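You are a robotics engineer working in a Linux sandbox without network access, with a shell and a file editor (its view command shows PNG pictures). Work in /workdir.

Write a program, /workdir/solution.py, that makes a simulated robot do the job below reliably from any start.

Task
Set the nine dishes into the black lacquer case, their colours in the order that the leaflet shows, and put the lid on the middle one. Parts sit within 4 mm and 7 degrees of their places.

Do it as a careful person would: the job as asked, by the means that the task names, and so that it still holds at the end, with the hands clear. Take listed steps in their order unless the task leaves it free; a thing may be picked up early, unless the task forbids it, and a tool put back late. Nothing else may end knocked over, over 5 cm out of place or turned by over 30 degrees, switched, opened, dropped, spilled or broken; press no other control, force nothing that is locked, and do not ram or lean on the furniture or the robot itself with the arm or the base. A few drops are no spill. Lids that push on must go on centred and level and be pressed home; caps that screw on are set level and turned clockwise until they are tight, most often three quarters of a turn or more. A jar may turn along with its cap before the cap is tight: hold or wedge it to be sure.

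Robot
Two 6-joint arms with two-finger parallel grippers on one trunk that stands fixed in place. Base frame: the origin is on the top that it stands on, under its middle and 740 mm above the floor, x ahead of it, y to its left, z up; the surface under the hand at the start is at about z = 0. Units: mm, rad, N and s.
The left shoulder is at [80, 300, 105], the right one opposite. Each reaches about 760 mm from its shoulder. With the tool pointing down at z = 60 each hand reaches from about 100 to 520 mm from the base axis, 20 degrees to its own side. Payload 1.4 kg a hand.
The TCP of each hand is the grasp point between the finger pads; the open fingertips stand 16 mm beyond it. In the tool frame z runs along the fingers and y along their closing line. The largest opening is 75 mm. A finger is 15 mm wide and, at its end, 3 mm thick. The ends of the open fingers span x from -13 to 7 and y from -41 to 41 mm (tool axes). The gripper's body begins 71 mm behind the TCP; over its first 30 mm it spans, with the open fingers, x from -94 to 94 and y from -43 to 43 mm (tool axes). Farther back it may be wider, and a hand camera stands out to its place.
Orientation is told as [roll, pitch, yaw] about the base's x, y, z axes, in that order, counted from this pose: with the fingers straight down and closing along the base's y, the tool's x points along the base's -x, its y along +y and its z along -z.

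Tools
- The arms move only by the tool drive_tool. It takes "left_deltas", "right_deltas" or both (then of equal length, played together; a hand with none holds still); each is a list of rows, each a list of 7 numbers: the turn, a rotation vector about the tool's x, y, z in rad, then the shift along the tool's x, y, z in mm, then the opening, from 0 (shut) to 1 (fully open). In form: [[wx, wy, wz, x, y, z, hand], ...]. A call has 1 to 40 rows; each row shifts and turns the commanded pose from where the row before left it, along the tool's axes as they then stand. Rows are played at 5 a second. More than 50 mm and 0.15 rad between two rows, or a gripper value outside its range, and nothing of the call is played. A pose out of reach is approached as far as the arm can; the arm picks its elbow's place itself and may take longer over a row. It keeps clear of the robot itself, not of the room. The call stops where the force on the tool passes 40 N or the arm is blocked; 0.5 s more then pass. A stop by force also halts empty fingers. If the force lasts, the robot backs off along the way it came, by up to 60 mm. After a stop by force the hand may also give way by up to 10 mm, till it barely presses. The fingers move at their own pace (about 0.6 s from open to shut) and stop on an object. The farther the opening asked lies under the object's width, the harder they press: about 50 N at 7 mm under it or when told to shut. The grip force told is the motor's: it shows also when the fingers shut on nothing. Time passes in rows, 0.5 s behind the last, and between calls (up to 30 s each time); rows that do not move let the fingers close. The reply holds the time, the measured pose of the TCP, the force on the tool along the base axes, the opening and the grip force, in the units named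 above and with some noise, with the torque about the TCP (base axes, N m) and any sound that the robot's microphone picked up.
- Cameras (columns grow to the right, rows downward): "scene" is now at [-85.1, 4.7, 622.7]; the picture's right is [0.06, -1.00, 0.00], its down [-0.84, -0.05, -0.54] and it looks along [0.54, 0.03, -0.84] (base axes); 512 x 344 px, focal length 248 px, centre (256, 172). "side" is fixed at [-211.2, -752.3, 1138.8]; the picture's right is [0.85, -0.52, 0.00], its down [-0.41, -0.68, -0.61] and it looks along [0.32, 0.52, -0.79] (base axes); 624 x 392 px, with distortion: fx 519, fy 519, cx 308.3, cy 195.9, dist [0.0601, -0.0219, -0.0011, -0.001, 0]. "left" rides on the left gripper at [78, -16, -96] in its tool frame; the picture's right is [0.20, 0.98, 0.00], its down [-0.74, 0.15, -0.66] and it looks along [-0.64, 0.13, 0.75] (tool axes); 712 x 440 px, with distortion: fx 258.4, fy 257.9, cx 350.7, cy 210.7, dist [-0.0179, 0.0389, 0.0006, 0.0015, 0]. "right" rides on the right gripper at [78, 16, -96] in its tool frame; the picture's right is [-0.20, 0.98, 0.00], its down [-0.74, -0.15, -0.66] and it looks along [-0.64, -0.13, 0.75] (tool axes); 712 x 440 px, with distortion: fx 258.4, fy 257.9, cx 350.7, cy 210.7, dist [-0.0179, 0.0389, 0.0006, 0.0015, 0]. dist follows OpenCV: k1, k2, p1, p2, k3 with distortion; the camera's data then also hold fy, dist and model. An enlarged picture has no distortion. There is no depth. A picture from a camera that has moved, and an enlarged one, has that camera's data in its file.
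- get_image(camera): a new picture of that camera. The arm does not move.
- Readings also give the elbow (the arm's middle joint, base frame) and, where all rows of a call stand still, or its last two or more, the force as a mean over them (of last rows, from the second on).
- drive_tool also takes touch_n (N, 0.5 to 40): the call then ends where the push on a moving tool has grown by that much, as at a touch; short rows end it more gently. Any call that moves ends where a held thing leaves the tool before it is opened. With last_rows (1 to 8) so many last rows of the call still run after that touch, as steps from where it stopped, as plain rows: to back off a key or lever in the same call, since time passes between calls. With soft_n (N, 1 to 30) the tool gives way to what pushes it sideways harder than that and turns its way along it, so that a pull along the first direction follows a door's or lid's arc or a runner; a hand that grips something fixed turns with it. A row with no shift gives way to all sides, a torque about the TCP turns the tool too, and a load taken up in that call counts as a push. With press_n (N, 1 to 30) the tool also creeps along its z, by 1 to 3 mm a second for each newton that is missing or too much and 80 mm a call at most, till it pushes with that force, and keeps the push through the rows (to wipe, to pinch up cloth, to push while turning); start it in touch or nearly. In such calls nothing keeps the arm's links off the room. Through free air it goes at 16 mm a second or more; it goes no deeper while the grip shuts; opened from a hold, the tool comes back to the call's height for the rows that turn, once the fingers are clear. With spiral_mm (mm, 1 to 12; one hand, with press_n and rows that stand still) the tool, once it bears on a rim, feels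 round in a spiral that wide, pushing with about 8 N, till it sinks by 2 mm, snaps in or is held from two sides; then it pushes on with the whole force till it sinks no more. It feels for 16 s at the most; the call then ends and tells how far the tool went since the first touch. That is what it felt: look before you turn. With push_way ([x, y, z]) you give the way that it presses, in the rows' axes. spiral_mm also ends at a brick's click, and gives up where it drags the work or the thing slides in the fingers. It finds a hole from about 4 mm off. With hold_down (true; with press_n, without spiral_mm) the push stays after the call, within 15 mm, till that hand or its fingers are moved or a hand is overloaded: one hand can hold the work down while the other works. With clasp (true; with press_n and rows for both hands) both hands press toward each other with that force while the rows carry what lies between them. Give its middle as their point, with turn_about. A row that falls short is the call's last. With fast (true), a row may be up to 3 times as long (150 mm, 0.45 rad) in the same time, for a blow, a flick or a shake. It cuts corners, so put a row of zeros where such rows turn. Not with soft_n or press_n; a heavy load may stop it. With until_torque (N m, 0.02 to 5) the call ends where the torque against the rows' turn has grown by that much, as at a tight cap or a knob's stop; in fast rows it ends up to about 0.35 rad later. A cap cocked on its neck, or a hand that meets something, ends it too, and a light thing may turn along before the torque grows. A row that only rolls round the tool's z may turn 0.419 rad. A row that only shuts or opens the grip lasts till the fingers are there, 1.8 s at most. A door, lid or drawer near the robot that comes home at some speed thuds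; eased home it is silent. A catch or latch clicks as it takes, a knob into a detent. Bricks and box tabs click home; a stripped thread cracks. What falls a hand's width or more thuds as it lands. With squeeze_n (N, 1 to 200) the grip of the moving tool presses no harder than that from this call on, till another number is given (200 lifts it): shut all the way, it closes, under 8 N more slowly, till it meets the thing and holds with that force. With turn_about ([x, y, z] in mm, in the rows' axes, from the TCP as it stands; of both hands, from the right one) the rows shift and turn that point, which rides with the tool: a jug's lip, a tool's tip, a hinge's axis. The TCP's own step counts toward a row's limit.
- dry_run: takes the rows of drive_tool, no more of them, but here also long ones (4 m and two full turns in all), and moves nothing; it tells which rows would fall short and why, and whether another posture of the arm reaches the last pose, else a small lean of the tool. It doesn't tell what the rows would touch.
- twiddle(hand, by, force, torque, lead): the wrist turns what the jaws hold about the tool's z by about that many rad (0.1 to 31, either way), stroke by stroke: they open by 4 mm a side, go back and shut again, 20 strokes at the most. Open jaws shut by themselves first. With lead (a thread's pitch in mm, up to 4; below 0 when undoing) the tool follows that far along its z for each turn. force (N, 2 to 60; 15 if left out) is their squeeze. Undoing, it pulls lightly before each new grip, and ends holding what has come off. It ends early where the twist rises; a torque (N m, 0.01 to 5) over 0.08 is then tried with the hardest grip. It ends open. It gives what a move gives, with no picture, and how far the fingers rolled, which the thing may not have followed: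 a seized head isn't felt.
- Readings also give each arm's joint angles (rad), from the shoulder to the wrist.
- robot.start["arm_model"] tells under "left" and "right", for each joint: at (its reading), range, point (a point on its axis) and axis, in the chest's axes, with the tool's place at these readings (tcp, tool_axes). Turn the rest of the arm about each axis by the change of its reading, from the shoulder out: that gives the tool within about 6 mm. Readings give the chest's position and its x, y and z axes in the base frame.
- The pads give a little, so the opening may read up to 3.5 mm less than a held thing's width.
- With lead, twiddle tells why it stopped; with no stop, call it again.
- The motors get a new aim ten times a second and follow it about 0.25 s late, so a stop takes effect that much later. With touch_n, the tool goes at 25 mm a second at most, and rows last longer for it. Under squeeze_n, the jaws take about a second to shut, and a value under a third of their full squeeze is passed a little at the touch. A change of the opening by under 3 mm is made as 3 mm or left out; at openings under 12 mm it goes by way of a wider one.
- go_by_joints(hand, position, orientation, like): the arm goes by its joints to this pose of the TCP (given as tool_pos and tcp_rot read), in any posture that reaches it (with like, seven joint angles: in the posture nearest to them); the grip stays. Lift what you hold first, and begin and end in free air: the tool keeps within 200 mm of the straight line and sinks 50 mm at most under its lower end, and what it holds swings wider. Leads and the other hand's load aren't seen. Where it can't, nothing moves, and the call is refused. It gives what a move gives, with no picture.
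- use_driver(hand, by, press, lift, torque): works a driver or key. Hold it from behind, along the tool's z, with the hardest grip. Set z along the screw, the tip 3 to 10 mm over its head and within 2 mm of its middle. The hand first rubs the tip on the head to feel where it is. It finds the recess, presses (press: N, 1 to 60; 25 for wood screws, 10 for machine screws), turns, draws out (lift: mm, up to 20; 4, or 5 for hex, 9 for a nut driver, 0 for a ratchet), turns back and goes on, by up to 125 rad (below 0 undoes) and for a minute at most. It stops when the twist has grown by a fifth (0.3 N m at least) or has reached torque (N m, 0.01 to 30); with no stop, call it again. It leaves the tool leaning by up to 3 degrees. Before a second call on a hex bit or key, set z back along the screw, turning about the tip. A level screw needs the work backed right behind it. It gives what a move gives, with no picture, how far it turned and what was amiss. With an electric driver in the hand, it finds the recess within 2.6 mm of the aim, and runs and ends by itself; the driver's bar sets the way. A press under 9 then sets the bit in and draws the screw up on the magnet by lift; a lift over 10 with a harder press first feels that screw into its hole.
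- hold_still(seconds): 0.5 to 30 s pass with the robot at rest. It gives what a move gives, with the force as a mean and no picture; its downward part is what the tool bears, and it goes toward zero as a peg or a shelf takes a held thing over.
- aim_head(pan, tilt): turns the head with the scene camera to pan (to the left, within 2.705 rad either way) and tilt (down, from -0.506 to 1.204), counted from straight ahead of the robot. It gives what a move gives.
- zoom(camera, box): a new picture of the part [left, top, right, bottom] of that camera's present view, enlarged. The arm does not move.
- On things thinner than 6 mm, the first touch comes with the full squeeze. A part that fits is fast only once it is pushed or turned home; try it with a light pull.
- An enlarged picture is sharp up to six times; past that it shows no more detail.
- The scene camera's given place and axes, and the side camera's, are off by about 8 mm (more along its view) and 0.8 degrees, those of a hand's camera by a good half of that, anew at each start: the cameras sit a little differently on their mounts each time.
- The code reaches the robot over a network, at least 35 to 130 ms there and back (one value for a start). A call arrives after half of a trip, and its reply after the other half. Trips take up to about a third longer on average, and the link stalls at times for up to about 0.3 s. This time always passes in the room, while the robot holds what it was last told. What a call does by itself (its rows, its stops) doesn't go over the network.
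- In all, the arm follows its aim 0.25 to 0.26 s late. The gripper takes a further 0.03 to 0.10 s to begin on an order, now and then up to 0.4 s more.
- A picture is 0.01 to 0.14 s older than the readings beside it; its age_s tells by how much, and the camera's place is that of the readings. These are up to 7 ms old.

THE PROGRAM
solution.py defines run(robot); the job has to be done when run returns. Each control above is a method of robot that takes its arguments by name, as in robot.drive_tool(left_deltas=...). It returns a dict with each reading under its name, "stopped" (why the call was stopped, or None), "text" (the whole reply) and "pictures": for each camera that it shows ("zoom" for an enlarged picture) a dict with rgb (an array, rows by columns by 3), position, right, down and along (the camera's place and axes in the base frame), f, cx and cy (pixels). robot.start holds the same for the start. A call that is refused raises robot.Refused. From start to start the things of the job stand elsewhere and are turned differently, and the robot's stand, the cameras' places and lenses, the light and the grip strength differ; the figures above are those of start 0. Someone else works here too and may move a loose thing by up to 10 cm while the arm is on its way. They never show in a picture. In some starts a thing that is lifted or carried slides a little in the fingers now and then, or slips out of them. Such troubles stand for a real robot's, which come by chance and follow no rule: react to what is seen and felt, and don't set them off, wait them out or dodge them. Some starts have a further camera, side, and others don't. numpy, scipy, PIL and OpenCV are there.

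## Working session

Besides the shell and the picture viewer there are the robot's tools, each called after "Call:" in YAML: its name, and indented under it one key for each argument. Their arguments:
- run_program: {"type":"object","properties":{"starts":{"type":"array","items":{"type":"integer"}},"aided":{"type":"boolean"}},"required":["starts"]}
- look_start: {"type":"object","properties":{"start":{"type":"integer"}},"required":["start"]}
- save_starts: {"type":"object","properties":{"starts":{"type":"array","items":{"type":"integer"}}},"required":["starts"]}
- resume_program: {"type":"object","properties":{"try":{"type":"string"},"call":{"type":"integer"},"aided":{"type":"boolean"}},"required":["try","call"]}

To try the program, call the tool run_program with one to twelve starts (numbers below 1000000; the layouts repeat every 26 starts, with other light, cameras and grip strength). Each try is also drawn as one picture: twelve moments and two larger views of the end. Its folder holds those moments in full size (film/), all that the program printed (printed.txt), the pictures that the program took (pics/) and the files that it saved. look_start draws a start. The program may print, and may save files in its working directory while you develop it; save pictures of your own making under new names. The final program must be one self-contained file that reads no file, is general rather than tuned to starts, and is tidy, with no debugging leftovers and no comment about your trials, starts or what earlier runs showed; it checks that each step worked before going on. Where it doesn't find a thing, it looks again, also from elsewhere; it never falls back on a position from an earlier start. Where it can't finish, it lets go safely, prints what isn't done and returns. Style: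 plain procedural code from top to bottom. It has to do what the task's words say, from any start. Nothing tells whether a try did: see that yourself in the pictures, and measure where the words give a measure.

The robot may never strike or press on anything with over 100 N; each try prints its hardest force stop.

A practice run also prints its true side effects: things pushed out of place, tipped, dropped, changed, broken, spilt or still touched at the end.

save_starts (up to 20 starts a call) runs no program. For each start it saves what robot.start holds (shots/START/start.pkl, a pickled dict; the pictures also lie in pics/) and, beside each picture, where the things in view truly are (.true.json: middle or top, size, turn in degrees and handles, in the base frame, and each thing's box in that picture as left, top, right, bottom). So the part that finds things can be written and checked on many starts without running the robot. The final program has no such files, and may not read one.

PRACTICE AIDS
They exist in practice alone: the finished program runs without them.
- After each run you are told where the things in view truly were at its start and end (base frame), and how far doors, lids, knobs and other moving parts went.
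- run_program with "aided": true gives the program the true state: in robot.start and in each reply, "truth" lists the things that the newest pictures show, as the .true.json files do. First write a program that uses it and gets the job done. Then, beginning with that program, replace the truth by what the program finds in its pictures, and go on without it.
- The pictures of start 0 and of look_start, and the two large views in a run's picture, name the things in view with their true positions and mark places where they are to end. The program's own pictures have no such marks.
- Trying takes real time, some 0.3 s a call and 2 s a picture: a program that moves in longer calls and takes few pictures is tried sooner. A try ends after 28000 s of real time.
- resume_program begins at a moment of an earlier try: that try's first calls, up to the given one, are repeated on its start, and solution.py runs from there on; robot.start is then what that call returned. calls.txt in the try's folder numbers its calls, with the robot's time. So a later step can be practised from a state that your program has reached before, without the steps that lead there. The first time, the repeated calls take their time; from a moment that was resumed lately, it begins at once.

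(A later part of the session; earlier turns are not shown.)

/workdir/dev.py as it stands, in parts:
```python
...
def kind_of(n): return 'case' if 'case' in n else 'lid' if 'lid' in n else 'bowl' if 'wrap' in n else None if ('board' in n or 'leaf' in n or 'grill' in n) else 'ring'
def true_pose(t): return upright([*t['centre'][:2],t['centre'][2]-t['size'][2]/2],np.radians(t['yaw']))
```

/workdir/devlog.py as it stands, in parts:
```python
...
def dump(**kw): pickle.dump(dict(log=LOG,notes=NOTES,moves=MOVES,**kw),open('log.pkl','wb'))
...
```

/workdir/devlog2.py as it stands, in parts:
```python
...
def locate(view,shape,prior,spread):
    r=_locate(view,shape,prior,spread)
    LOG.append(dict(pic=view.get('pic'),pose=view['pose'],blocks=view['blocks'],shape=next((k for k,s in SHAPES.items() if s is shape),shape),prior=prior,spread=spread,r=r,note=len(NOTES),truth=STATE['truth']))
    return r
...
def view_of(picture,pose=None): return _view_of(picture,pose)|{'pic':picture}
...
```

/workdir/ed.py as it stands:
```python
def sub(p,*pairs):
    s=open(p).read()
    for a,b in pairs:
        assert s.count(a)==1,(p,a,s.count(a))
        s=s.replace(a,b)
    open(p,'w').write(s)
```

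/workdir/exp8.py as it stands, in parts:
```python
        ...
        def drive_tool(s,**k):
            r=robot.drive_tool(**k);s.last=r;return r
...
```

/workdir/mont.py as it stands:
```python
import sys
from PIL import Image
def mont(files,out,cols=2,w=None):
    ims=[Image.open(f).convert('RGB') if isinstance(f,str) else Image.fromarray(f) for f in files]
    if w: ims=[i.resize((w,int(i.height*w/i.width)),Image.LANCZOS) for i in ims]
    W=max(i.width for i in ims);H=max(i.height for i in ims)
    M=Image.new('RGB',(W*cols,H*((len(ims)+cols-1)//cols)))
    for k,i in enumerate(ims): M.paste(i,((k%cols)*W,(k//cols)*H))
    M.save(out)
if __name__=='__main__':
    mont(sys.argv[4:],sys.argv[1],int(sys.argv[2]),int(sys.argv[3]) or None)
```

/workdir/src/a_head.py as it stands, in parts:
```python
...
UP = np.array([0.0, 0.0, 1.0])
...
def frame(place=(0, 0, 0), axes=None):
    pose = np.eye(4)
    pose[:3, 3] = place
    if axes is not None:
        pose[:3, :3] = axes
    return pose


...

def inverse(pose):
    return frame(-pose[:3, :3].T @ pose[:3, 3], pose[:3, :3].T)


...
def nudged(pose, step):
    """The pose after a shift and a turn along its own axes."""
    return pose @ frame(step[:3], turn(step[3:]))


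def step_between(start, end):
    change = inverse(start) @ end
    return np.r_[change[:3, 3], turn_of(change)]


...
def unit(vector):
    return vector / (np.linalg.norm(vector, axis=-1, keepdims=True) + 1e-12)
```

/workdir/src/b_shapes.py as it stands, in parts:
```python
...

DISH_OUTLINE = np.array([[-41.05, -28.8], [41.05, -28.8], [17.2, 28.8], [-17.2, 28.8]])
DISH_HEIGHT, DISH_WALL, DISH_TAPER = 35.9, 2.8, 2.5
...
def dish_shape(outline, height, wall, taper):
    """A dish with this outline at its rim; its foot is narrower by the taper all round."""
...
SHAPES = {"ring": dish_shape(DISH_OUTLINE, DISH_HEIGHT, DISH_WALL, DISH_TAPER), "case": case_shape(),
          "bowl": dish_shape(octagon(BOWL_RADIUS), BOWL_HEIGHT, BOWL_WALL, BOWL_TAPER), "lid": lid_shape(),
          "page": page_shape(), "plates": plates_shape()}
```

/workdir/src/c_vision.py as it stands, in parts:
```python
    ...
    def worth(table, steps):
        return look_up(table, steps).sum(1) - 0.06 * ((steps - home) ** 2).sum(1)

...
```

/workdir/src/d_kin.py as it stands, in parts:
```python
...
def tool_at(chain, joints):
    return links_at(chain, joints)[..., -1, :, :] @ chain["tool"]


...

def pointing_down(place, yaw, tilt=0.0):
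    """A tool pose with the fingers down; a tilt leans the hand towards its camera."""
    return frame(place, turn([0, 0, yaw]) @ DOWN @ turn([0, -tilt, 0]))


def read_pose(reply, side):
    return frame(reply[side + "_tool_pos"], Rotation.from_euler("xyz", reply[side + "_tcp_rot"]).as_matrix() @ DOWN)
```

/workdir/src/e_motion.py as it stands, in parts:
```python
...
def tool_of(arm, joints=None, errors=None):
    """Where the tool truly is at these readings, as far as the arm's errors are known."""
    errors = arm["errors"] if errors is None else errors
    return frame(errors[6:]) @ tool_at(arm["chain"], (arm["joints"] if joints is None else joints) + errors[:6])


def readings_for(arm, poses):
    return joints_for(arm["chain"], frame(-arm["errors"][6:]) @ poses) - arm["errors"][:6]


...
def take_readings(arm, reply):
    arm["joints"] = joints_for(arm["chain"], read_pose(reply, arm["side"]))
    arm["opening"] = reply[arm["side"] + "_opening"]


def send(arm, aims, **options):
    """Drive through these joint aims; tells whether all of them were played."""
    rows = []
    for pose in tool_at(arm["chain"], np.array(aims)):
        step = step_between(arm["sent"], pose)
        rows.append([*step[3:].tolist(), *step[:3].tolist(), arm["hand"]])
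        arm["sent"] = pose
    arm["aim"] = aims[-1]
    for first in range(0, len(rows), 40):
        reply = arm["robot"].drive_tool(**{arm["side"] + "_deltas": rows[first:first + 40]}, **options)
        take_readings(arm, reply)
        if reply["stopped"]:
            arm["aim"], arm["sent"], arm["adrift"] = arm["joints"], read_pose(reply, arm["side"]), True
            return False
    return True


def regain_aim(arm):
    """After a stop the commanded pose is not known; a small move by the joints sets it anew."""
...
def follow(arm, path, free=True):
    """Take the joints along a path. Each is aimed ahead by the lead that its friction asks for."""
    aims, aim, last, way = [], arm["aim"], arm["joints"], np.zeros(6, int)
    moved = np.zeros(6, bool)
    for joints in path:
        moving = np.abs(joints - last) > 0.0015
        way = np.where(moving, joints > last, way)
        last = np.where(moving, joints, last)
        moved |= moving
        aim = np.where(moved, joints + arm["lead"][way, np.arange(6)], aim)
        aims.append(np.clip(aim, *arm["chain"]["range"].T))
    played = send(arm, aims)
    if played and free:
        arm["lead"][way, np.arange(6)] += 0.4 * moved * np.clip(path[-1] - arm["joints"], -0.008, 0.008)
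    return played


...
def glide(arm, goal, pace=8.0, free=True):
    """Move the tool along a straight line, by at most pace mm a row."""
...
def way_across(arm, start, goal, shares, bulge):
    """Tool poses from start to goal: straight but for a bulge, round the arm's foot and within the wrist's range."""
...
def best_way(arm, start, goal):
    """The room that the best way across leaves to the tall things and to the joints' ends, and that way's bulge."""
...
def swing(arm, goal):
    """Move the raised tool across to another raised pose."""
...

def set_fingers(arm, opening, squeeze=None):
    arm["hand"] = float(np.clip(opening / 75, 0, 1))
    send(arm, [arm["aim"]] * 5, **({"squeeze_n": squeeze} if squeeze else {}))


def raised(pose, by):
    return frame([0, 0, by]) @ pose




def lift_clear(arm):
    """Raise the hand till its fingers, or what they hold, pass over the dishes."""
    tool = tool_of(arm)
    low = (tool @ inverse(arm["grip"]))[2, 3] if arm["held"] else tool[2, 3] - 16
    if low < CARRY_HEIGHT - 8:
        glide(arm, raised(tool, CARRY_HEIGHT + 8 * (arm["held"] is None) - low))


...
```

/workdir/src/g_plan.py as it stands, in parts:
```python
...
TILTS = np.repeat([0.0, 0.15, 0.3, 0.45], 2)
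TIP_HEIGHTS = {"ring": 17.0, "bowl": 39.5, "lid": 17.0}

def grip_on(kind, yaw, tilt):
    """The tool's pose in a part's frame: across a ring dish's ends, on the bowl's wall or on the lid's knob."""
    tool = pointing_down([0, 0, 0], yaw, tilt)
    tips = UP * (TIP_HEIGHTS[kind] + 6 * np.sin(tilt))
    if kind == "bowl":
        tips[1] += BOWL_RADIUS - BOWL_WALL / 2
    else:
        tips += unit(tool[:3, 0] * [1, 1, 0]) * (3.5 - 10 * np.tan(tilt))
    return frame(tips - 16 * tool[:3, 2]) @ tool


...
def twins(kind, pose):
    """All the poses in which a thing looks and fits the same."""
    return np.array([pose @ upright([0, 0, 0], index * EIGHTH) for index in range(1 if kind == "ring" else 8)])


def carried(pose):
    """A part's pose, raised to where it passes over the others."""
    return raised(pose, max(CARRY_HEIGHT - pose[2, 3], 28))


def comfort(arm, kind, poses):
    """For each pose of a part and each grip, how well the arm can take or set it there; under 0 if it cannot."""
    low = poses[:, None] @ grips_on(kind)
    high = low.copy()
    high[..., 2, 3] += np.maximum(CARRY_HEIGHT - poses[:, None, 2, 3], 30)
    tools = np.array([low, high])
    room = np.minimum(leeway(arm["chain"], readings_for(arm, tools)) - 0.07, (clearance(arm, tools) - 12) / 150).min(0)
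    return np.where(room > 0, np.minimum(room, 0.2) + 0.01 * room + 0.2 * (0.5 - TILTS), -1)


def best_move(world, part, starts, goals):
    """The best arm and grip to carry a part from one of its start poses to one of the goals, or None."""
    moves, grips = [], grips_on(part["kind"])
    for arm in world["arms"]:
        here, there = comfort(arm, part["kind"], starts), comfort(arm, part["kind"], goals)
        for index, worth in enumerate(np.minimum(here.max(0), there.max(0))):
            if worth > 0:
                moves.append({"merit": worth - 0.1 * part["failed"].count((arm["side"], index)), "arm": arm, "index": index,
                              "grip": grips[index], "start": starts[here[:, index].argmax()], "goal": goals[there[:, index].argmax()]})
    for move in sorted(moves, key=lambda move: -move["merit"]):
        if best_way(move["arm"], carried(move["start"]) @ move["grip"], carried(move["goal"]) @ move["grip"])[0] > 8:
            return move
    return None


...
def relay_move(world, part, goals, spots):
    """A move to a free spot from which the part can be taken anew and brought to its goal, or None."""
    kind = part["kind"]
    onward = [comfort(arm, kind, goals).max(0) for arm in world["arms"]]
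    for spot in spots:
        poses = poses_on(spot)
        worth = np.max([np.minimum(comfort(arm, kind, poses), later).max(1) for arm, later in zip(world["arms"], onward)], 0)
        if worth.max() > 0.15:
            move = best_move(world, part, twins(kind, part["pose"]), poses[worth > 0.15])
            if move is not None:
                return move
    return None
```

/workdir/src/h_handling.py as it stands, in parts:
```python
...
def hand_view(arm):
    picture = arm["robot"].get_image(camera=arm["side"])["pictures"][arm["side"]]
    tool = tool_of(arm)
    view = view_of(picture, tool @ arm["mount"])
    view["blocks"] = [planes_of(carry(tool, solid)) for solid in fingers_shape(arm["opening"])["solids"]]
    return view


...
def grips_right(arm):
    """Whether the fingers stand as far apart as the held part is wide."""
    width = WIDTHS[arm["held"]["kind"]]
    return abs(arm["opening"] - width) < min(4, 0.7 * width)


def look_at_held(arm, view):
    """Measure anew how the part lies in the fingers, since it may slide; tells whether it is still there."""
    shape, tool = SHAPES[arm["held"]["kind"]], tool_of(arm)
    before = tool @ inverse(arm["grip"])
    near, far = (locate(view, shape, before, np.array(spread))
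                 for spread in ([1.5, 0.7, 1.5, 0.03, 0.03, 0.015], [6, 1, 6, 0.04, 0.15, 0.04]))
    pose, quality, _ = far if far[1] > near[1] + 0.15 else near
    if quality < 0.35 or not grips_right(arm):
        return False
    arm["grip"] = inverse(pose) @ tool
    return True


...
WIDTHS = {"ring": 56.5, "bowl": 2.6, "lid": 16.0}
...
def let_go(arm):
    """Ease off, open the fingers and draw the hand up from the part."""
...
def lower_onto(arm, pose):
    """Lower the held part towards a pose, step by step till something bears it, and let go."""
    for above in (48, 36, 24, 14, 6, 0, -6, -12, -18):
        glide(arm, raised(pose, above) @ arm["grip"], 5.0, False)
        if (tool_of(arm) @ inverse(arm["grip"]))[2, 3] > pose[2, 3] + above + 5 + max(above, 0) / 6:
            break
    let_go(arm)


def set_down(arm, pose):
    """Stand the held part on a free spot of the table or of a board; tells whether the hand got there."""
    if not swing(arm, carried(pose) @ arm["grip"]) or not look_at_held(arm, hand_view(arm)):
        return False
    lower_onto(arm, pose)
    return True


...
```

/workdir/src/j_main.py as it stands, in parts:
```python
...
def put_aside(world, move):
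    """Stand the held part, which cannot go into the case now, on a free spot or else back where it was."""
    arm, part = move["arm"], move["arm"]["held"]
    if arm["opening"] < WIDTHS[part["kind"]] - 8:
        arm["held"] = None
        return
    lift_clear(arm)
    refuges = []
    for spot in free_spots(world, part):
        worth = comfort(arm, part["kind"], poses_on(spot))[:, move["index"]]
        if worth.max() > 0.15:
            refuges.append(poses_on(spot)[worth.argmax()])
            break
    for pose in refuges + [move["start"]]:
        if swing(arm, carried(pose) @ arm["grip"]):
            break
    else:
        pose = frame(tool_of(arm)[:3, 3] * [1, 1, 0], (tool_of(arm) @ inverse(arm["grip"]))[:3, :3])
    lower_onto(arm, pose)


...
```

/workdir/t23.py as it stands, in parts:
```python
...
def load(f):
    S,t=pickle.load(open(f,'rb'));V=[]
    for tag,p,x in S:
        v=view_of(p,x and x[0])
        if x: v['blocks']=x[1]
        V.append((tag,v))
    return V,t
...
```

```bash
cd /workdir && grep -n -A32 "find pepper" runs/016_start120/log.txt | cut -c1-170 | head -75; grep -n -A6 "find mushroom" runs/016_start120/log.txt | cut -c1-170 | head -50
```

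```text
91:511 L451 find pepper dish True [266.27, 403.13, 7.0] [1.0, 1.0, -1.0]
92-511 L451  move ('left', 1, 0.28)
93-523 L452   tint True 0.07
94-533 L457  take True 56.2 [-0.49, -0.05, 1.41, 0.69, 0.08, 0.41]
95-540 L460    at [-1.9, 2.2, 69.6, 0.1, 2.3, -0.4] 3.2 q 0.96 0.63 T [0.5, 1.8, 69.0] tilt 2 yaw -0
96-543 L463    at [0.6, 3.4, 45.5, 0.6, 0.1, -0.3] 3.6 q 0.95 0.67 T [1.9, 3.1, 46.0] tilt 1 yaw -0
97-544 L466    at [0.7, 1.7, 45.7, 0.3, -0.1, -0.3] 2.0 q 0.95 0.65 T [1.9, 1.7, 46.0] tilt 1 yaw -0
98-547 L469    at [1.9, 0.4, 18.2, 0.3, -0.2, -0.1] 1.9 q 0.93 0.64 T [3.2, 0.2, 19.0] tilt 0 yaw 1
99-548 L472    at [0.4, -1.0, 7.4, 0.1, -0.3, 0.1] 1.1 q 0.9 0.65 T [1.7, -1.1, 8.0] tilt 0 yaw 1
100-550 L475    at [3.0, 0.1, 2.5, 0.1, -0.6, 0.1] 3.0 q 0.83 0.62 T [4.6, 0.1, 3.0] tilt 1 yaw 1
101-552 L478    at [0.6, 0.9, 4.8, -0.1, -0.4, -0.2] 1.2 q 0.87 0.66 T [1.9, 1.7, 5.0] tilt 1 yaw 1
102-553 L481    at [0.9, 2.3, 0.1, 0.4, 0.1, -0.1] 2.5 q 0.82 0.65 T [2.6, 2.3, 1.0] tilt 0 yaw 1
103-555 L484    at [-2.9, 0.2, 7.1, 0.2, 0.3, -0.0] 2.9 q 0.9 0.66 T [-1.0, 0.4, 8.0] tilt 0 yaw 1
104-556 L487    at [1.6, -0.3, 6.5, -0.0, -0.4, 0.2] 1.8 q 0.88 0.67 T [3.2, 0.2, 7.0] tilt 1 yaw 1
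105-558 L490    at [2.4, -0.2, 2.1, 0.1, -0.2, -0.2] 2.6 q 0.83 0.64 T [3.9, -0.6, 3.0] tilt 1 yaw 1
106-562 L493    at [-1.7, -1.0, 43.7, -0.3, 0.6, 0.3] 2.1 q 0.96 0.66 T [0.3, -1.1, 44.0] tilt 1 yaw 1
107-564 L496    at [0.5, -0.5, 21.9, 0.2, 1.4, -0.3] 0.9 q 0.93 0.62 T [2.5, -0.5, 23.0] tilt 2 yaw 1
108-566 L499    at [0.2, 0.4, 7.7, 0.2, 0.5, -0.0] 0.4 q 0.89 0.66 T [2.5, 0.9, 8.0] tilt 1 yaw 1
109-568 L502    at [4.2, 2.8, 2.3, 0.5, -0.1, 0.0] 5.1 q 0.83 0.63 T [6.2, 2.9, 3.0] tilt 1 yaw 1
110-572 L505    at [-3.1, 0.6, 44.3, -0.1, 0.0, -0.1] 3.3 q 0.97 0.62 T [-1.7, 1.2, 45.0] tilt 1 yaw 1
111-574 L508    at [-0.3, 1.1, 20.6, 0.1, -0.1, -0.4] 1.4 q 0.92 0.63 T [1.1, 1.0, 22.0] tilt 1 yaw 1
112-576 L511    at [-0.8, 1.2, 8.5, 0.2, -0.1, 0.0] 1.4 q 0.91 0.66 T [1.1, 1.0, 10.0] tilt 1 yaw 1
113-578 L514    at [5.2, 2.8, 2.4, 0.4, -0.9, 0.2] 6.0 q 0.84 0.63 T [6.2, 2.9, 3.0] tilt 1 yaw 1
114-582 L517    at [-1.6, -1.3, 44.6, -0.2, 0.1, -0.2] 2.2 q 0.97 0.65 T [-0.4, -0.3, 45.0] tilt 1 yaw 1
115-584 L520    at [2.1, -0.4, 18.4, -0.1, -0.2, 0.1] 2.2 q 0.91 0.62 T [3.2, 0.2, 20.0] tilt 1 yaw 1
116-586 L523    at [-0.0, -0.8, 8.7, -0.0, -0.1, 0.3] 1.0 q 0.9 0.66 T [1.1, -0.4, 10.0] tilt 1 yaw 1
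117-588 L526    at [5.3, 2.3, 2.0, 0.8, -0.6, 0.2] 6.0 q 0.84 0.66 T [6.9, 2.1, 3.0] tilt 1 yaw 1
118-592 L529    at [-3.4, 0.4, 46.0, -0.6, 0.9, -0.1] 3.5 q 0.96 0.63 T [-2.4, 0.5, 46.0] tilt 1 yaw 1
119-595 L532    at [0.8, 1.2, 18.7, 0.2, -0.6, -0.5] 1.7 q 0.91 0.62 T [1.9, 1.7, 20.0] tilt 1 yaw -0
120-595 L532  left pepper dish FAILED T [1.9, 1.7, 20.0] tilt 1 yaw -0
121-598 L532  spots 155
122-620 L532  lowered [266.27, 403.13, 4.0] [266.46, 403.5, 72.66]
123-620 L532  PUT ASIDE
--
125:629 L557 find pepper dish True [269.94, 403.49, 7.0] [1.0, 1.0, -1.0]
126-629 L557  move ('left', 3, 0.27)
127-638 L558   tint True 0.09
128-647 L562  take True 56.3 [0.84, -0.06, 1.84, -0.21, 0.43, -0.01]
129-654 L565    at [1.0, 1.4, 67.5, -0.7, 1.1, 0.0] 1.7 q 0.95 0.63 T [3.3, 1.6, 67.0] tilt 1 yaw 1
130-656 L568    at [0.1, 2.0, 45.4, 0.1, -0.2, -0.5] 2.4 q 0.96 0.62 T [1.9, 1.7, 46.0] tilt 1 yaw -0
131-659 L571    at [-0.7, 0.3, 18.6, 0.4, 0.1, 0.1] 0.8 q 0.9 0.66 T [0.4, 0.3, 19.0] tilt 0 yaw 1
132-661 L574    at [-0.1, -0.4, 7.8, -0.4, 0.1, 0.3] 0.7 q 0.8 0.66 T [1.1, -0.4, 8.0] tilt 0 yaw 1
133-663 L577    at [-1.3, -0.2, -0.4, 0.2, -0.1, -0.2] 1.4 q 0.75 0.65 T [0.4, 0.3, 0.0] tilt 0 yaw 1
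134-668 L579  left pepper dish [-0.8, -0.2, -0.7, -0.1, -0.4, -0.1] T [0.4, 0.3, 0.0] tilt 0 yaw 1
135-683 L580 case True [324.49, 86.83, 0.0] -86.62 0.99
136-683 L605 find mushroom dish True [249.48, -317.12, 7.0] [0.0, -1.0, -1.0]
137-683 L605  move None
138-683 L605  spots 188
139-683 L605  move ('right', 0, 0.3)
140-696 L606   tint True 0.03
141-705 L610  take True 56.2 [-0.35, 0.21, 0.27, 0.01, 0.57, -0.08]
142-729 L612  lowered [290.0, -200.0, 4.0] [288.59, -204.35, 76.14]
143-743 L613 case True [324.46, 86.78, 0.0] -86.62 0.99
144-743 L638 find mushroom dish True [286.73, -201.05, 7.0] [2.0, -1.0, -1.0]
145-743 L638  move None
146-743 L638  spots 188
147-743 L638  move ('right', 0, 0.3)
148-758 L639   tint True 0.06
149-767 L643  take True 56.3 [0.73, 0.11, 0.03, -0.08, 0.32, 0.22]
150-783 L645  lowered [286.73, -201.05, 4.0] [289.47, -205.04, 77.77]
151-798 L646 case True [324.49, 86.83, 0.0] -86.62 0.99
152-798 L671 find mushroom dish True [286.54, -201.21, 7.0] [2.0, -1.0, -1.0]
153-798 L671  move None
154-798 L671  spots 188
155-798 L671  move ('right', 0, 0.3)
156-812 L672   tint True 0.04
157-821 L676  take True 56.2 [0.01, 0.14, 1.33, -0.62, 0.3, 0.0]
136:683 L605 find mushroom dish True [249.48, -317.12, 7.0] [0.0, -1.0, -1.0]
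137-683 L605  move None
138-683 L605  spots 188
139-683 L605  move ('right', 0, 0.3)
140-696 L606   tint True 0.03
141-705 L610  take True 56.2 [-0.35, 0.21, 0.27, 0.01, 0.57, -0.08]
142-729 L612  lowered [290.0, -200.0, 4.0] [288.59, -204.35, 76.14]
--
144:743 L638 find mushroom dish True [286.73, -201.05, 7.0] [2.0, -1.0, -1.0]
145-743 L638  move None
146-743 L638  spots 188
147-743 L638  move ('right', 0, 0.3)
148-758 L639   tint True 0.06
149-767 L643  take True 56.3 [0.73, 0.11, 0.03, -0.08, 0.32, 0.22]
150-783 L645  lowered [286.73, -201.05, 4.0] [289.47, -205.04, 77.77]
--
152:798 L671 find mushroom dish True [286.54, -201.21, 7.0] [2.0, -1.0, -1.0]
153-798 L671  move None
154-798 L671  spots 188
155-798 L671  move ('right', 0, 0.3)
156-812 L672   tint True 0.04
157-821 L676  take True 56.2 [0.01, 0.14, 1.33, -0.62, 0.3, 0.0]
158-838 L678  lowered [286.54, -201.21, 4.0] [288.29, -204.19, 74.23]
--
160:853 L704 find mushroom dish True [286.57, -200.67, 7.0] [2.0, -1.0, -1.0]
161-853 L704  move None
162-853 L704  spots 188
163-853 L704  move ('right', 0, 0.3)
164-867 L705   tint True 0.04
165-877 L709   SLID [3.38, 0.69, -9.95, 1.24, -4.91, 0.69] 0.34 0.69
166-877 L709  take True 56.5 [-1.61, 0.31, -9.73, 1.28, 5.14, 0.25]
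--
169:906 L737 find mushroom dish True [286.05, -200.47, 7.0] [1.0, -0.0, -1.0]
170-906 L737  move ('left', 7, 0.19)
171-924 L738   tint True 0.01
172-938 L746  take True 56.3 [2.0, 0.03, 3.44, -0.06, 0.38, 0.15]
173-947 L749    at [3.6, 0.2, 66.8, -0.2, 3.5, -0.4] 3.8 q 0.92 0.67 T [6.1, -0.4, 67.0] tilt 4 yaw 0
174-950 L752    at [1.1, -0.7, 45.3, -0.2, -0.4, -0.1] 1.4 q 0.94 0.69 T [2.1, -0.2, 46.0] tilt 1 yaw 0
175-952 L755    at [0.1, -0.8, 17.8, -0.2, 0.3, -0.1] 0.8 q 0.87 0.68 T [1.1, -1.2, 18.0] tilt 1 yaw 0
```

```bash
cd /workdir && grep -n -B12 -A10 "LOST" runs/016_start112/log.txt | cut -c1-170 | head -60; cat v.py
```

```text
52-405 L539    at [-0.5, 2.5, 65.2, -0.2, -0.5, 0.7] 3.0 q 0.93 0.56 T [-1.2, 3.3, 66.0] tilt 1 yaw 1
53-408 L542    at [-1.4, 1.8, 42.3, 0.5, 0.8, -0.1] 2.4 q 0.91 0.61 T [-2.0, 2.6, 44.0] tilt 0 yaw -0
54-410 L545    at [-0.1, 1.0, 20.5, 0.5, -0.2, -0.1] 1.0 q 0.91 0.56 T [-0.6, 1.2, 21.0] tilt 0 yaw -0
55-412 L548    at [-0.1, 0.2, 8.0, 0.0, -0.5, 0.1] 0.3 q 0.9 0.55 T [-0.6, 1.2, 9.0] tilt 0 yaw -0
56-414 L551    at [-0.1, -0.0, -0.4, -0.0, -0.5, 0.2] 0.3 q 0.9 0.51 T [-1.3, 0.5, 0.0] tilt 0 yaw -0
57-419 L553  left beef dish [-0.3, -0.1, -0.7, 0.2, -0.3, 0.3] T [-1.3, 0.5, 0.0] tilt 0 yaw -0
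58-438 L554 case True [292.95, 21.06, 0.0] -88.96 0.99
59-438 L577 find egg white dish True [335.63, -390.43, 7.0] [4.0, -3.0, -1.0]
60-438 L577  move None
61-438 L577  spots 92
62-438 L577  move ('right', 1, 0.26)
63-448 L578   tint True 0.08
64:456 L582   held LOST 56.3 0.32 0.47
65-456 L582  take FAILED 56.3
66-456 L582  spots 92
67-470 L582  lowered [290.0, -350.0, 4.0] [290.79, -349.84, 95.6]
68-470 L582  PUT ASIDE
69-479 L583 case True [292.95, 21.08, 0.0] -88.94 0.99
70-479 L606 find egg white dish True [291.26, -350.5, 7.0] [2.0, -3.0, -1.0]
71-479 L606  move None
72-479 L606  spots 93
73-479 L606  move ('right', 3, 0.2)
74-491 L607   tint True 0.1
from dev import *
def load_log(run): return pickle.load(open(glob.glob(f'runs/*{run}*/log.pkl')[0],'rb'))['log']
def overlay(l,size=640,k=5):
    sh=SHAPES[l['shape']] if isinstance(l['shape'],str) else l['shape']
    v=view_of(l['pic'],l['pose']);v['blocks']=l['blocks']
    return crop(v,sh,l['r'][0],drawfit(v,sh,l['r'][0],None,k),k,size)
if __name__=='__main__':
    L=load_log(sys.argv[1]);ims=[]
    for a in sys.argv[2:]:
        l=L[int(a.rstrip('w'))]
        if a.endswith('w'):
            sh=SHAPES[l['shape']] if isinstance(l['shape'],str) else l['shape'];v=view_of(l['pic'],l['pose']);v['blocks']=l['blocks'];im=drawfit(v,sh,l['r'][0],None,1.2)
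        else: im=overlay(l)
        cv2.putText(im,f"{a} {l['r'][1]:.2f}",(5,25),0,.9,(255,255,255),2);ims.append(im)
    mont(ims,'m1.png',2 if sys.argv[2].endswith('w') else 3)
```

```bash
cd /workdir && cat > t39.py <<'E'
import glob,re,sys,numpy as np
rows=[]
for f in sorted(sum([glob.glob(f'runs/{p}*/log.txt') for p in sys.argv[1:]],[])):
    ats=[];mv=None;tk=None
    for l in open(f):
        m=re.search(r"move \('(\w+)', (\d)",l)
        if m: mv=(m.group(1),int(m.group(2)));ats=[]
        m=re.search(r"take True \S+ \[(.*)\]",l)
        if m: tk=eval(m.group(1))[:3]
        m=re.search(r"  at \[(.*?)\].* T \[(.*?)\]",l)
        if m: ats.append((np.array(eval(m.group(1)))[:3],np.array(eval(m.group(2)))))
        m=re.search(r" left (.*?) (FAILED|\[.*?\]) T \[(.*?)\]",l)
        if m and ats and 'wrap' not in m.group(1) and 'lid' not in m.group(1):
            k=next((i for i,a in enumerate(ats) if a[1][2]<4.5),len(ats)-1)
            rows.append((mv[1],f[5:17],m.group(1)[:8],mv[0][0],len(ats),'last move',(ats[k][1]-ats[k-1][1]).round(1).tolist(),'bias',np.mean([a[0]-a[1] for a in ats],0).round(1).tolist(),'grip',tk,'end',m.group(3)))
for r in sorted(rows,key=lambda r:r[0]): print(*r)
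E
python3 t39.py 015 016
```

```text
0 016_start119 beef dis r 5 last move [-0.7, -0.7, -8.0] bias [0.7, 0.0, -1.3] grip (0.63, 0.1, 1.86) end -1.2, -0.5, 0.0
0 016_start119 radish d l 10 last move [-0.8, 0.7, -3.0] bias [1.4, -0.3, 0.7] grip (-0.98, -0.04, -0.46) end -2.7, 0.8, 2.0
0 016_start125 radish d l 6 last move [-1.4, 0.2, -4.0] bias [0.5, 0.5, 0.3] grip (1.92, 0.27, 3.4) end -1.4, -0.5, 0.0
1 015_start104 radish d l 7 last move [0.0, 1.4, -6.0] bias [0.9, 0.3, -0.6] grip (-0.57, -0.12, 0.76) end -1.3, 0.5, 0.0
1 016_start112 carrot d r 5 last move [0.0, 1.0, -8.0] bias [-0.3, -0.1, 0.2] grip (-1.46, 0.12, 1.21) end -0.3, -0.0, 0.0
1 016_start112 radish d l 13 last move [0.8, 2.2, -7.0] bias [-0.7, 0.0, -0.7] grip (-0.24, -0.24, 0.66) end 2.3, 1.1, 0.0
1 016_start119 carrot d r 6 last move [0.0, 0.0, -6.0] bias [-0.3, 0.5, -0.2] grip (-0.63, 0.15, 1.57) end 1.2, -1.1, 0.0
1 016_start119 cucumber r 5 last move [0.7, 0.8, -8.0] bias [-0.9, 0.6, -0.1] grip (1.85, 0.22, 0.95) end 1.7, -0.3, 0.0
1 016_start120 pepper d l 25 last move [2.9, 1.2, -5.0] bias [-1.5, -0.1, -0.7] grip (-0.49, -0.05, 1.41) end 1.9, 1.7, 20.0
2 015_start104 beef dis r 9 last move [0.0, 0.0, 0.0] bias [242.4, 116.7, 26.0] grip (0.19, 0.31, 1.01) end -243.7, -114.1, 2.0
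2 016_start109 cucumber l 5 last move [1.4, 0.0, -6.0] bias [0.2, -0.2, -0.3] grip (-0.15, -0.25, -0.54) end 0.0, 0.5, 0.0
2 016_start112 cucumber l 5 last move [0.0, 1.4, -9.0] bias [0.2, 0.2, -0.2] grip (-0.14, -0.14, 0.76) end 0.2, 1.9, 0.0
2 016_start112 beef dis r 5 last move [-0.7, -0.7, -9.0] bias [0.7, -0.7, -0.9] grip (0.46, 0.23, 0.97) end -1.3, 0.5, 0.0
2 016_start119 egg whit r 5 last move [0.0, 0.0, -4.0] bias [0.8, -0.3, -0.4] grip (-0.25, 0.17, 4.64) end -0.9, 0.8, 0.0
2 016_start119 radish d l 19 last move [-0.7, 0.6, -5.0] bias [0.8, -0.0, 0.7] grip (2.01, -0.16, -5.36) end -1.3, 0.9, 0.0
2 016_start120 cucumber l 6 last move [0.0, 0.0, -9.0] bias [0.3, -0.2, -0.5] grip (0.82, -0.14, -0.66) end 0.4, 0.3, 0.0
2 016_start120 egg yolk l 10 last move [0.0, 0.0, -3.0] bias [0.3, -0.5, -0.1] grip (0.09, -0.14, 1.91) end -0.9, -0.1, 0.0
2 016_start125 cucumber l 5 last move [1.4, -0.2, -8.0] bias [1.4, -0.7, -1.0] grip (0.89, -0.25, 0.6) end -0.5, 1.5, 0.0
3 015_start104 carrot d r 6 last move [0.0, -1.0, -7.0] bias [-0.2, -0.6, -0.2] grip (0.2, 0.03, 1.57) end 0.7, 1.0, 0.0
3 016_start109 carrot d r 7 last move [0.0, 1.0, -8.0] bias [-0.3, -0.2, -0.4] grip (1.08, 0.21, 0.08) end -0.0, 0.0, 0.0
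3 016_start109 pepper d l 6 last move [0.0, 0.0, -5.0] bias [-0.2, -0.5, -0.3] grip (1.33, -0.15, -0.0) end 1.4, 0.5, 0.0
3 016_start109 radish d l 5 last move [1.4, 0.0, -6.0] bias [-0.7, -0.4, -0.2] grip (-0.39, -0.16, 2.45) end 0.7, -0.2, 0.0
3 016_start112 pepper d l 5 last move [0.1, 1.5, -8.0] bias [-0.3, -0.6, -0.2] grip (0.67, -0.19, 0.07) end 0.2, 1.9, 0.0
3 016_start119 carrot d r 5 last move [-1.0, -0.1, -8.0] bias [-1.1, 0.2, -0.4] grip (1.62, 0.21, -1.05) end 2.2, -0.0, 0.0
3 016_start119 pepper d l 5 last move [0.0, 0.0, -6.0] bias [-0.9, -1.3, -0.6] grip (0.19, -0.15, 1.49) end 0.9, 0.3, 0.0
3 016_start119 mushroom r 9 last move [0.0, 0.0, -7.0] bias [-0.8, -0.4, -0.1] grip (-0.17, 0.12, 0.07) end 1.1, 0.9, 0.0
3 016_start120 pepper d l 5 last move [-0.7, 0.7, -8.0] bias [-1.6, -0.1, -0.2] grip (0.84, -0.06, 1.84) end 0.4, 0.3, 0.0
3 016_start120 radish d l 5 last move [0.7, -0.7, -6.0] bias [-1.3, -0.3, -0.1] grip (0.68, -0.14, 3.24) end 1.1, -0.4, 0.0
3 016_start125 pepper d l 8 last move [2.1, 0.5, -2.0] bias [-1.4, -0.6, -0.1] grip (0.99, -0.34, 0.5) end 2.9, 0.5, 0.0
4 015_start104 cucumber l 6 last move [0.7, -0.7, -6.0] bias [1.4, -0.5, -0.5] grip (0.39, 0.06, 1.16) end -2.0, -0.2, 0.0
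4 015_start104 egg whit r 7 last move [0.0, -1.0, -13.0] bias [0.6, -0.3, 0.3] grip (-0.81, 0.38, 1.6) end -0.3, -0.0, 0.0
4 016_start109 beef dis r 5 last move [0.0, 0.0, -8.0] bias [0.7, -0.6, -0.3] grip (-0.26, 0.42, 1.43) end -0.7, -0.2, 0.0
4 016_start112 egg yolk l 5 last move [1.0, 1.0, -8.0] bias [0.4, -0.1, 0.0] grip (-0.2, -0.14, -0.44) end 0.7, -0.0, 0.0
4 016_start120 carrot d l 5 last move [0.0, 1.0, -5.0] bias [-0.1, 0.1, 0.0] grip (-0.46, -0.18, 1.31) end 0.1, -0.1, 0.0
4 016_start120 beef dis r 7 last move [0.7, 0.7, -7.0] bias [-0.3, -1.0, -0.3] grip (-0.0, 0.3, 2.91) end -1.0, 0.4, 0.0
5 015_start104 pepper d l 6 last move [-0.7, 0.8, -7.0] bias [-0.5, -0.3, 0.2] grip (-1.1, -0.09, 1.49) end -0.6, 1.2, 0.0
5 015_start104 mushroom r 25 last move [0.0, 0.0, 0.0] bias [51.2, -126.3, 11.8] grip (1.03, -0.01, 1.82) end -50.1, 125.9, 0.0
5 016_start119 cucumber r 5 last move [0.0, 0.0, -6.0] bias [-1.9, 0.3, -0.6] grip (-0.97, -0.05, -1.92) end 2.4, -1.0, 0.0
5 016_start125 carrot d r 5 last move [0.0, 0.0, -8.0] bias [-0.2, 0.0, -0.5] grip (1.22, 0.05, 2.42) end 0.2, -0.4, 0.0
6 015_start104 egg yolk l 6 last move [0.0, 0.0, -6.0] bias [1.3, -0.7, -1.0] grip (-0.08, -0.03, -0.61) end -1.3, 1.0, 0.0
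6 016_start109 egg yolk l 8 last move [1.0, 0.0, -8.0] bias [0.4, -0.3, 0.5] grip (0.22, -0.24, 2.96) end 0.0, 1.0, 0.0
6 016_start109 egg whit r 6 last move [0.0, -1.0, -8.0] bias [1.3, -0.6, -0.3] grip (0.61, 0.31, 0.21) end -2.0, 0.0, 0.0
6 016_start112 egg whit r 7 last move [1.0, 0.0, -9.0] bias [0.9, -0.7, -0.4] grip (-0.62, -0.1, 0.43) end -0.3, 2.0, 0.0
6 016_start119 egg yolk l 6 last move [1.1, -2.0, -5.0] bias [0.2, 0.8, 0.2] grip (0.0, 0.41, 1.65) end 0.2, -0.2, 0.0
6 016_start125 egg yolk r 6 last move [0.2, 2.0, -6.0] bias [0.7, -1.2, 0.3] grip (-0.22, 0.23, -1.08) end -0.5, 2.7, 0.0
6 016_start125 beef dis r 7 last move [0.7, 0.7, -1.0] bias [0.4, -1.0, 0.0] grip (-0.38, 0.1, 1.54) end -1.3, 0.9, 0.0
7 015_start104 mushroom r 6 last move [0.0, 0.0, 0.0] bias [52.6, -126.2, 23.5] grip (-0.29, 0.26, 1.3) end -50.1, 125.9, 0.0
7 016_start109 mushroom r 8 last move [-1.0, -1.0, -5.0] bias [-0.3, 0.2, 0.1] grip (0.26, 0.35, 2.4) end 0.0, 0.0, 0.0
7 016_start112 mushroom r 6 last move [0.0, -1.0, -6.0] bias [-0.6, 0.0, 0.1] grip (-0.18, 0.17, 1.06) end 1.7, -0.0, 0.0
7 016_start120 egg whit l 5 last move [0.0, 0.0, -6.0] bias [-1.4, -0.4, -0.2] grip (-0.21, -0.05, 0.55) end 2.2, 0.8, 0.0
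7 016_start120 mushroom l 13 last move [0.0, 0.0, -4.0] bias [-1.3, -0.0, -0.2] grip (2.0, 0.03, 3.44) end 1.2, 0.8, 0.0
7 016_start125 egg whit l 25 last move [0.2, 2.0, -6.0] bias [-1.9, -1.1, -0.6] grip (0.52, -0.02, 0.38) end 3.3, 0.3, 8.0
7 016_start125 egg whit l 10 last move [1.3, 2.9, -6.0] bias [-1.4, -0.8, -0.2] grip (3.29, -0.02, 1.98) end 0.4, 1.6, 0.0
7 016_start125 mushroom l 9 last move [0.1, 1.0, -8.0] bias [-0.5, 0.4, 0.4] grip (0.57, -0.22, 0.29) end 0.2, -0.4, 0.0
```

```bash
cd /workdir && ls -la runs/016*/log.pkl && nproc && free -g | head -2 && cat > t40.py <<'E'
from dev import *
NAMES=['carrot dish','cucumber dish','egg yolk dish','beef dish','egg white dish','pepper dish','mushroom dish','radish dish','wheat wrap dish','inlaid lid']
S=[]
for f in sorted(glob.glob('runs/016*/log.pkl')):
    L=pickle.load(open(f,'rb'))['log']
    for a,b in zip(L,L[1:]):
        if not isinstance(a['shape'],str) and b['shape'] in ('ring','bowl','lid') and a['pic'] is b['pic'] and abs(b['spread'][1]-.7)<1e-6 and a['truth']:
            T={t['name']:t for t in a['truth']};c=true_pose(T['lacquer case'])
            rel=inverse(a['r'][0])@b['r'][0]
            n=min((n for n in NAMES if n in T and kind_of(n)==b['shape']),key=lambda n:np.linalg.norm((inverse(c)@true_pose(T[n])-rel)[:3,3]))
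            tr=inverse(c)@true_pose(T[n])
            if np.linalg.norm((tr-rel)[:3,3])<6: S.append(dict(run=f[9:17],case=a,held=b,true=tr,name=n,tilt=T[n]['tilt']))
print(len(S))
pickle.dump(S[::3],open('/tmp/bias.pkl','wb'))
for kind in ('ring','bowl','lid'):
  for run in sorted({s['run'] for s in S}):
    E=[]
    for s in S:
        if s['held']['shape']!=kind or s['run']!=run: continue
        c=s['case']['r'][0];e=s['held']['r'][0][:3,3]-(c@s['true'])[:3,3]
        ray=unit(s['held']['r'][0][:3,3]-s['held']['pose'][:3,3]);h=unit(ray*[1,1,0])
        E.append([e@h,e@np.cross(UP,h),e[2]])
    if E: print(kind,run,len(E),np.mean(E,0).round(2),np.std(E,0).round(2))
E
python3 t40.py
```

```text
-rw-r--r-- 1 agent agent 157926605 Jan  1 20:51 runs/016_start109/log.pkl
-rw-r--r-- 1 agent agent 164394573 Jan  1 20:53 runs/016_start112/log.pkl
-rw-r--r-- 1 agent agent 216385914 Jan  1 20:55 runs/016_start119/log.pkl
-rw-r--r-- 1 agent agent 214100413 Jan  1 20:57 runs/016_start120/log.pkl
-rw-r--r-- 1 agent agent  45361710 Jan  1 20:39 runs/016_start124/log.pkl
-rw-r--r-- 1 agent agent 245194950 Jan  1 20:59 runs/016_start125/log.pkl
2
               total        used        free      shared  buff/cache   available
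Mem:               3           0           3           0           0           3
412
ring start109 50 [ 0.52 -0.05 -0.12] [0.55 0.48 0.56]
ring start112 51 [ 0.56 -0.1  -0.33] [0.42 0.46 0.53]
ring start119 80 [0.87 0.   0.03] [0.79 0.6  1.13]
ring start120 81 [ 0.97 -0.21 -0.36] [0.79 0.5  0.48]
ring start125 81 [ 1.26  0.1  -0.22] [0.83 0.76 0.59]
bowl start109 7 [ 0.01  0.1  -0.28] [0.43 0.51 0.24]
bowl start112 5 [ 0.59  0.21 -0.62] [0.45 0.51 0.38]
bowl start119 7 [ 0.57  0.46 -0.45] [0.35 0.37 0.34]
bowl start120 9 [-0.19  0.17 -0.34] [0.4  0.33 0.56]
bowl start125 11 [ 0.35 -0.6  -0.01] [0.3  0.4  0.26]
lid start109 7 [0.26 0.54 0.56] [0.42 0.14 0.29]
lid start112 7 [-0.17  0.27  1.04] [0.49 0.28 0.44]
lid start119 5 [ 1.02  0.39 -0.41] [0.38 0.33 0.42]
lid start120 5 [ 0.39 -0.4   0.58] [0.49 0.22 0.17]
lid start125 6 [ 0.72 -0.86  0.11] [0.28 0.12 0.3 ]
```

```bash
cd /workdir && cat > t41.py <<'E'
import os;os.environ['OMP_NUM_THREADS']='1'
from dev import *
S=[s for s in pickle.load(open('/tmp/bias.pkl','rb')) if s['held']['shape']=='ring']
NC=len(SHAPES['case']['edges']['a'])
def refit(l,shape):
    v=view_of(l['pic'],l['pose']);v['blocks']=l['blocks'];return locate(v,shape,l['r'][0],l['spread'])[0]
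def bare(sh,w=0):
    e=dict(sh['edges'])
    if w==0: return sh|{'edges':{k:v[:NC] for k,v in e.items()}}
    e['weight']=e['weight']*np.where(np.arange(len(e['a']))<NC,1,w);return sh|{'edges':e}
def rim(sh): k=sh['edges']['width']>0;return sh|{'edges':{n:v[k] for n,v in sh['edges'].items()}}
C={'as':[s['case']['r'][0] for s in S],'bare':[refit(s['case'],bare(s['case']['shape'])) for s in S],'w.3':[refit(s['case'],bare(s['case']['shape'],.3)) for s in S]}
D={'as':[s['held']['r'][0] for s in S],'rim':[refit(s['held'],rim(SHAPES['ring'])) for s in S],
   'sc':[refit(s['held'],dish_shape(DISH_OUTLINE*.993,DISH_HEIGHT,DISH_WALL,DISH_TAPER)) for s in S]}
n=np.array([len(s['case']['shape']['blocks'])-8 for s in S])
for a in C:
  for b in D:
    E=[]
    for s,c,d in zip(S,C[a],D[b]):
        e=d[:3,3]-(c@s['true'])[:3,3];ray=unit(d[:3,3]-s['held']['pose'][:3,3]);h=unit(ray*[1,1,0]);E.append([e@h,e@np.cross(UP,h),e[2]])
    E=np.array(E);print(a,b,E.mean(0).round(2),E.std(0).round(2),'by n',[E[n==k,0].mean().round(1) for k in range(8)],'max',np.linalg.norm(E[:,:2],axis=1).max().round(1))
E
time python3 t41.py
```

```text
as as [ 0.92 -0.05 -0.21] [0.75 0.59 0.64] by n [np.float64(0.4), np.float64(0.9), np.float64(0.3), np.float64(0.4), np.float64(1.7), np.float64(1.3), np.float64(0.9), np.float64(0.9)] max 3.2
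as rim [ 0.98 -0.05 -0.19] [0.88 0.6  0.67] by n [np.float64(0.3), np.float64(0.8), np.float64(0.2), np.float64(0.3), np.float64(1.8), np.float64(1.4), np.float64(1.2), np.float64(0.9)] max 3.4
as sc [ 0.45 -0.04  0.18] [0.8  0.61 0.62] by n [np.float64(-0.1), np.float64(0.5), np.float64(-0.3), np.float64(-0.1), np.float64(1.2), np.float64(0.8), np.float64(0.3), np.float64(0.6)] max 2.7
bare as [ 0.65 -0.06 -0.  ] [0.97 0.83 1.02] by n [np.float64(0.4), np.float64(0.0), np.float64(0.1), np.float64(0.1), np.float64(1.4), np.float64(1.2), np.float64(0.7), np.float64(0.4)] max 7.4
bare rim [ 0.71 -0.06  0.02] [1.12 0.82 1.05] by n [np.float64(0.3), np.float64(-0.0), np.float64(0.0), np.float64(-0.1), np.float64(1.6), np.float64(1.4), np.float64(1.0), np.float64(0.4)] max 7.5
bare sc [ 0.17 -0.06  0.38] [1.01 0.85 1.01] by n [np.float64(-0.1), np.float64(-0.4), np.float64(-0.4), np.float64(-0.5), np.float64(1.0), np.float64(0.8), np.float64(0.1), np.float64(0.0)] max 7.8
w.3 as [ 0.86 -0.03 -0.17] [0.73 0.57 0.6 ] by n [np.float64(0.4), np.float64(0.8), np.float64(0.1), np.float64(0.4), np.float64(1.6), np.float64(1.3), np.float64(0.9), np.float64(0.7)] max 3.1
w.3 rim [ 0.92 -0.03 -0.15] [0.87 0.59 0.63] by n [np.float64(0.3), np.float64(0.7), np.float64(0.0), np.float64(0.3), np.float64(1.7), np.float64(1.5), np.float64(1.2), np.float64(0.7)] max 3.4
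w.3 sc [ 0.38 -0.03  0.21] [0.78 0.6  0.58] by n [np.float64(-0.1), np.float64(0.3), np.float64(-0.4), np.float64(-0.1), np.float64(1.1), np.float64(0.8), np.float64(0.3), np.float64(0.4)] max 2.5
real	0m23.238s
user	0m22.481s
sys	0m0.631s
```

```bash
cd /workdir && cp -r src src_old3 && cat ed.py && cat > e1.py <<'E'
from ed import sub
sub('src/b_shapes.py',("[[-41.05, -28.8], [41.05, -28.8], [17.2, 28.8], [-17.2, 28.8]]","[[-40.75, -28.6], [40.75, -28.6], [17.1, 28.6], [-17.1, 28.6]]"))
sub('src/e_motion.py',('''def send(arm, aims, **options):
    """Drive through these joint aims; tells whether all of them were played."""
    rows = []
    for pose in tool_at(arm["chain"], np.array(aims)):
        step = step_between(arm["sent"], pose)
        rows.append([*step[3:].tolist(), *step[:3].tolist(), arm["hand"]])
        arm["sent"] = pose
    arm["aim"] = aims[-1]
    for first in range(0, len(rows), 40):
        reply = arm["robot"].drive_tool(**{arm["side"] + "_deltas": rows[first:first + 40]}, **options)
        take_readings(arm, reply)
        if reply["stopped"]:
            arm["aim"], arm["sent"], arm["adrift"] = arm["joints"], read_pose(reply, arm["side"]), True
            return False
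    return True
''','''def rows_through(arm, poses):
    """The rows that lead from the commanded pose through these."""
    steps = [step_between(before, after) for before, after in zip([arm["sent"], *poses], poses)]
    return [[*step[3:].tolist(), *step[:3].tolist(), arm["hand"]] for step in steps]


def send(arm, aims, **options):
    """Drive through these joint aims; tells whether all of them were played in full."""
    poses = [arm["sent"]]
    for pose in tool_at(arm["chain"], np.array(aims)):
        before, step = poses[-1], step_between(poses[-1], pose)
        count = int(max(np.linalg.norm(step[:3]) / 48, np.linalg.norm(step[3:]) / 0.145)) + 1
        poses += [nudged(before, step * (index + 1) / count) for index in range(count)]
    rows = rows_through(arm, poses[1:])
    arm["aim"], arm["sent"] = aims[-1], poses[-1]
    for first in range(0, len(rows), 40):
        reply = arm["robot"].drive_tool(**{arm["side"] + "_deltas": rows[first:first + 40]}, **options)
        take_readings(arm, reply)
        if reply["stopped"] or "out of reach" in reply["text"]:
            arm["aim"], arm["sent"], arm["adrift"] = arm["joints"], read_pose(reply, arm["side"]), True
            if not reply["stopped"]:
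                regain_aim(arm)
            return False
    return True
'''),
('''        aims.append(np.clip(aim, *arm["chain"]["range"].T))
''','''        aims.append(within_range(arm["chain"], aim))
'''),
('''def set_fingers(''','''def can_reach(arm, tool):
    """Whether a dry run finds the way across and down to a tool pose free, also a little nearer to the arm's foot."""
    low = frame(7 * unit((arm["chain"]["points"][0] - tool[:3, 3]) * [1, 1, 0]) - 4 * UP) @ tool
    start, high = tool_of(arm), raised(low, 70)
    way = way_across(arm, start, high, np.linspace(0.1, 1, 10), best_way(arm, start, high)[1])
    path = readings_for(arm, np.r_[way, [low]])
    if np.isnan(path).any():
        return False
    rows = rows_through(arm, tool_at(arm["chain"], within_range(arm["chain"], path)))
    return "fall short" not in arm["robot"].dry_run(**{arm["side"] + "_deltas": rows})["text"]


def set_fingers('''),
('''def raised(pose, by):
    return frame([0, 0, by]) @ pose




''',''))
sub('src/a_head.py',('''def inverse(pose):''','''def raised(pose, by):
    return frame([0, 0, by]) @ pose


def inverse(pose):'''))
sub('src/d_kin.py',('''def pointing_down(''','''def within_range(chain, joints):
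    return np.clip(joints, chain["range"][:, 0] + 0.005, chain["range"][:, 1] - 0.005)


def pointing_down('''))
sub('src/g_plan.py',('''TIP_HEIGHTS =''','''TILT_WORTH = np.repeat([0.02, 0.1, 0.08, 0.04], 2)
TIP_HEIGHTS ='''),
("(3.5 - 10 * np.tan(tilt))","(5.5 - 15 * np.tan(tilt))"),
('''def comfort(''','''def crowding(arm, tools):
    """By how much the hand or its camera comes nearer to the arm's own foot than is safe."""
    hand, camera = (np.linalg.norm(poses[..., :2, 3] - arm["chain"]["points"][0, :2], axis=-1)
                    for poses in (tools, tools @ arm["mount"]))
    return np.maximum(np.maximum(175 - hand, 120 - camera), 0)


def comfort('''),
("np.minimum(room, 0.2) + 0.01 * room + 0.2 * (0.5 - TILTS), -1)","np.minimum(room, 0.2) + 0.01 * room + TILT_WORTH - crowding(arm, low) / 200, -1)"),
('''def best_move(world, part, starts, goals):''','''def best_move(world, part, starts, goals, room=8):'''),
('''        if best_way(move["arm"], carried(move["start"]) @ move["grip"], carried(move["goal"]) @ move["grip"])[0] > 8:
            return move
''','''        arm, ends = move["arm"], (move["start"], move["goal"])
        if (best_way(arm, *(carried(end) @ move["grip"] for end in ends))[0] > room
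                and all(can_reach(arm, end @ move["grip"]) for end in ends)):
            return move
'''),
('''        if worth.max() > 0.15:
            move = best_move(world, part, twins(kind, part["pose"]), poses[worth > 0.15])
            if move is not None:
                return move
''','''        if worth.max() > 0.15 and all(np.linalg.norm(spot - used) > 40 for used in part["relays"]):
            move = best_move(world, part, twins(kind, part["pose"]), poses[worth > 0.15])
            if move and best_move(world, part, twins(kind, move["goal"]), goals, 16):
                return move
'''))
sub('src/h_handling.py',("far if far[1] > near[1] + 0.15 else near","far if far[1] > near[1] + 0.15 or near[1] < 0.4 else near"),
('''    """Lower the held part towards a pose, step by step till something bears it, and let go."""
    for above in (48, 36, 24, 14, 6, 0, -6, -12, -18):
        glide(arm, raised(pose, above) @ arm["grip"], 5.0, False)
        if (tool_of(arm) @ inverse(arm["grip"]))[2, 3] > pose[2, 3] + above + 5 + max(above, 0) / 6:
            break
    let_go(arm)
''','''    """Lower the held part towards a pose, step by step till something bears it; tells whether that came about."""
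    for above in (48, 36, 24, 14, 6, 0, -6, -12, -18):
        if not glide(arm, raised(pose, above) @ arm["grip"], 5.0, False):
            return arm["adrift"] or above < 0
        if (tool_of(arm) @ inverse(arm["grip"]))[2, 3] > pose[2, 3] + above + 5 + max(above, 0) / 6:
            break
    return True
'''),
('''    """Stand the held part on a free spot of the table or of a board; tells whether the hand got there."""
    if not swing(arm, carried(pose) @ arm["grip"]) or not look_at_held(arm, hand_view(arm)):
        return False
    lower_onto(arm, pose)
    return True
''','''    """Stand the held part on a free spot of the table or of a board; tells whether it stands there."""
    lift_clear(arm)
    if not swing(arm, carried(pose) @ arm["grip"]):
        return False
    look_at_held(arm, hand_view(arm))
    if not grips_right(arm) or not lower_onto(arm, pose):
        return False
    let_go(arm)
    return True
'''))
sub('src/j_main.py',('''    if arm["opening"] < WIDTHS[part["kind"]] - 8:
        arm["held"] = None
        return
    lift_clear(arm)
    refuges = []
''','''    refuges = []
'''))
E
sed -n '/^def put_aside/,/^def bring/p' src/j_main.py >/dev/null; python3 e1.py
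```

```text
def sub(p,*pairs):
    s=open(p).read()
    for a,b in pairs:
        assert s.count(a)==1,(p,a,s.count(a))
        s=s.replace(a,b)
    open(p,'w').write(s)
```

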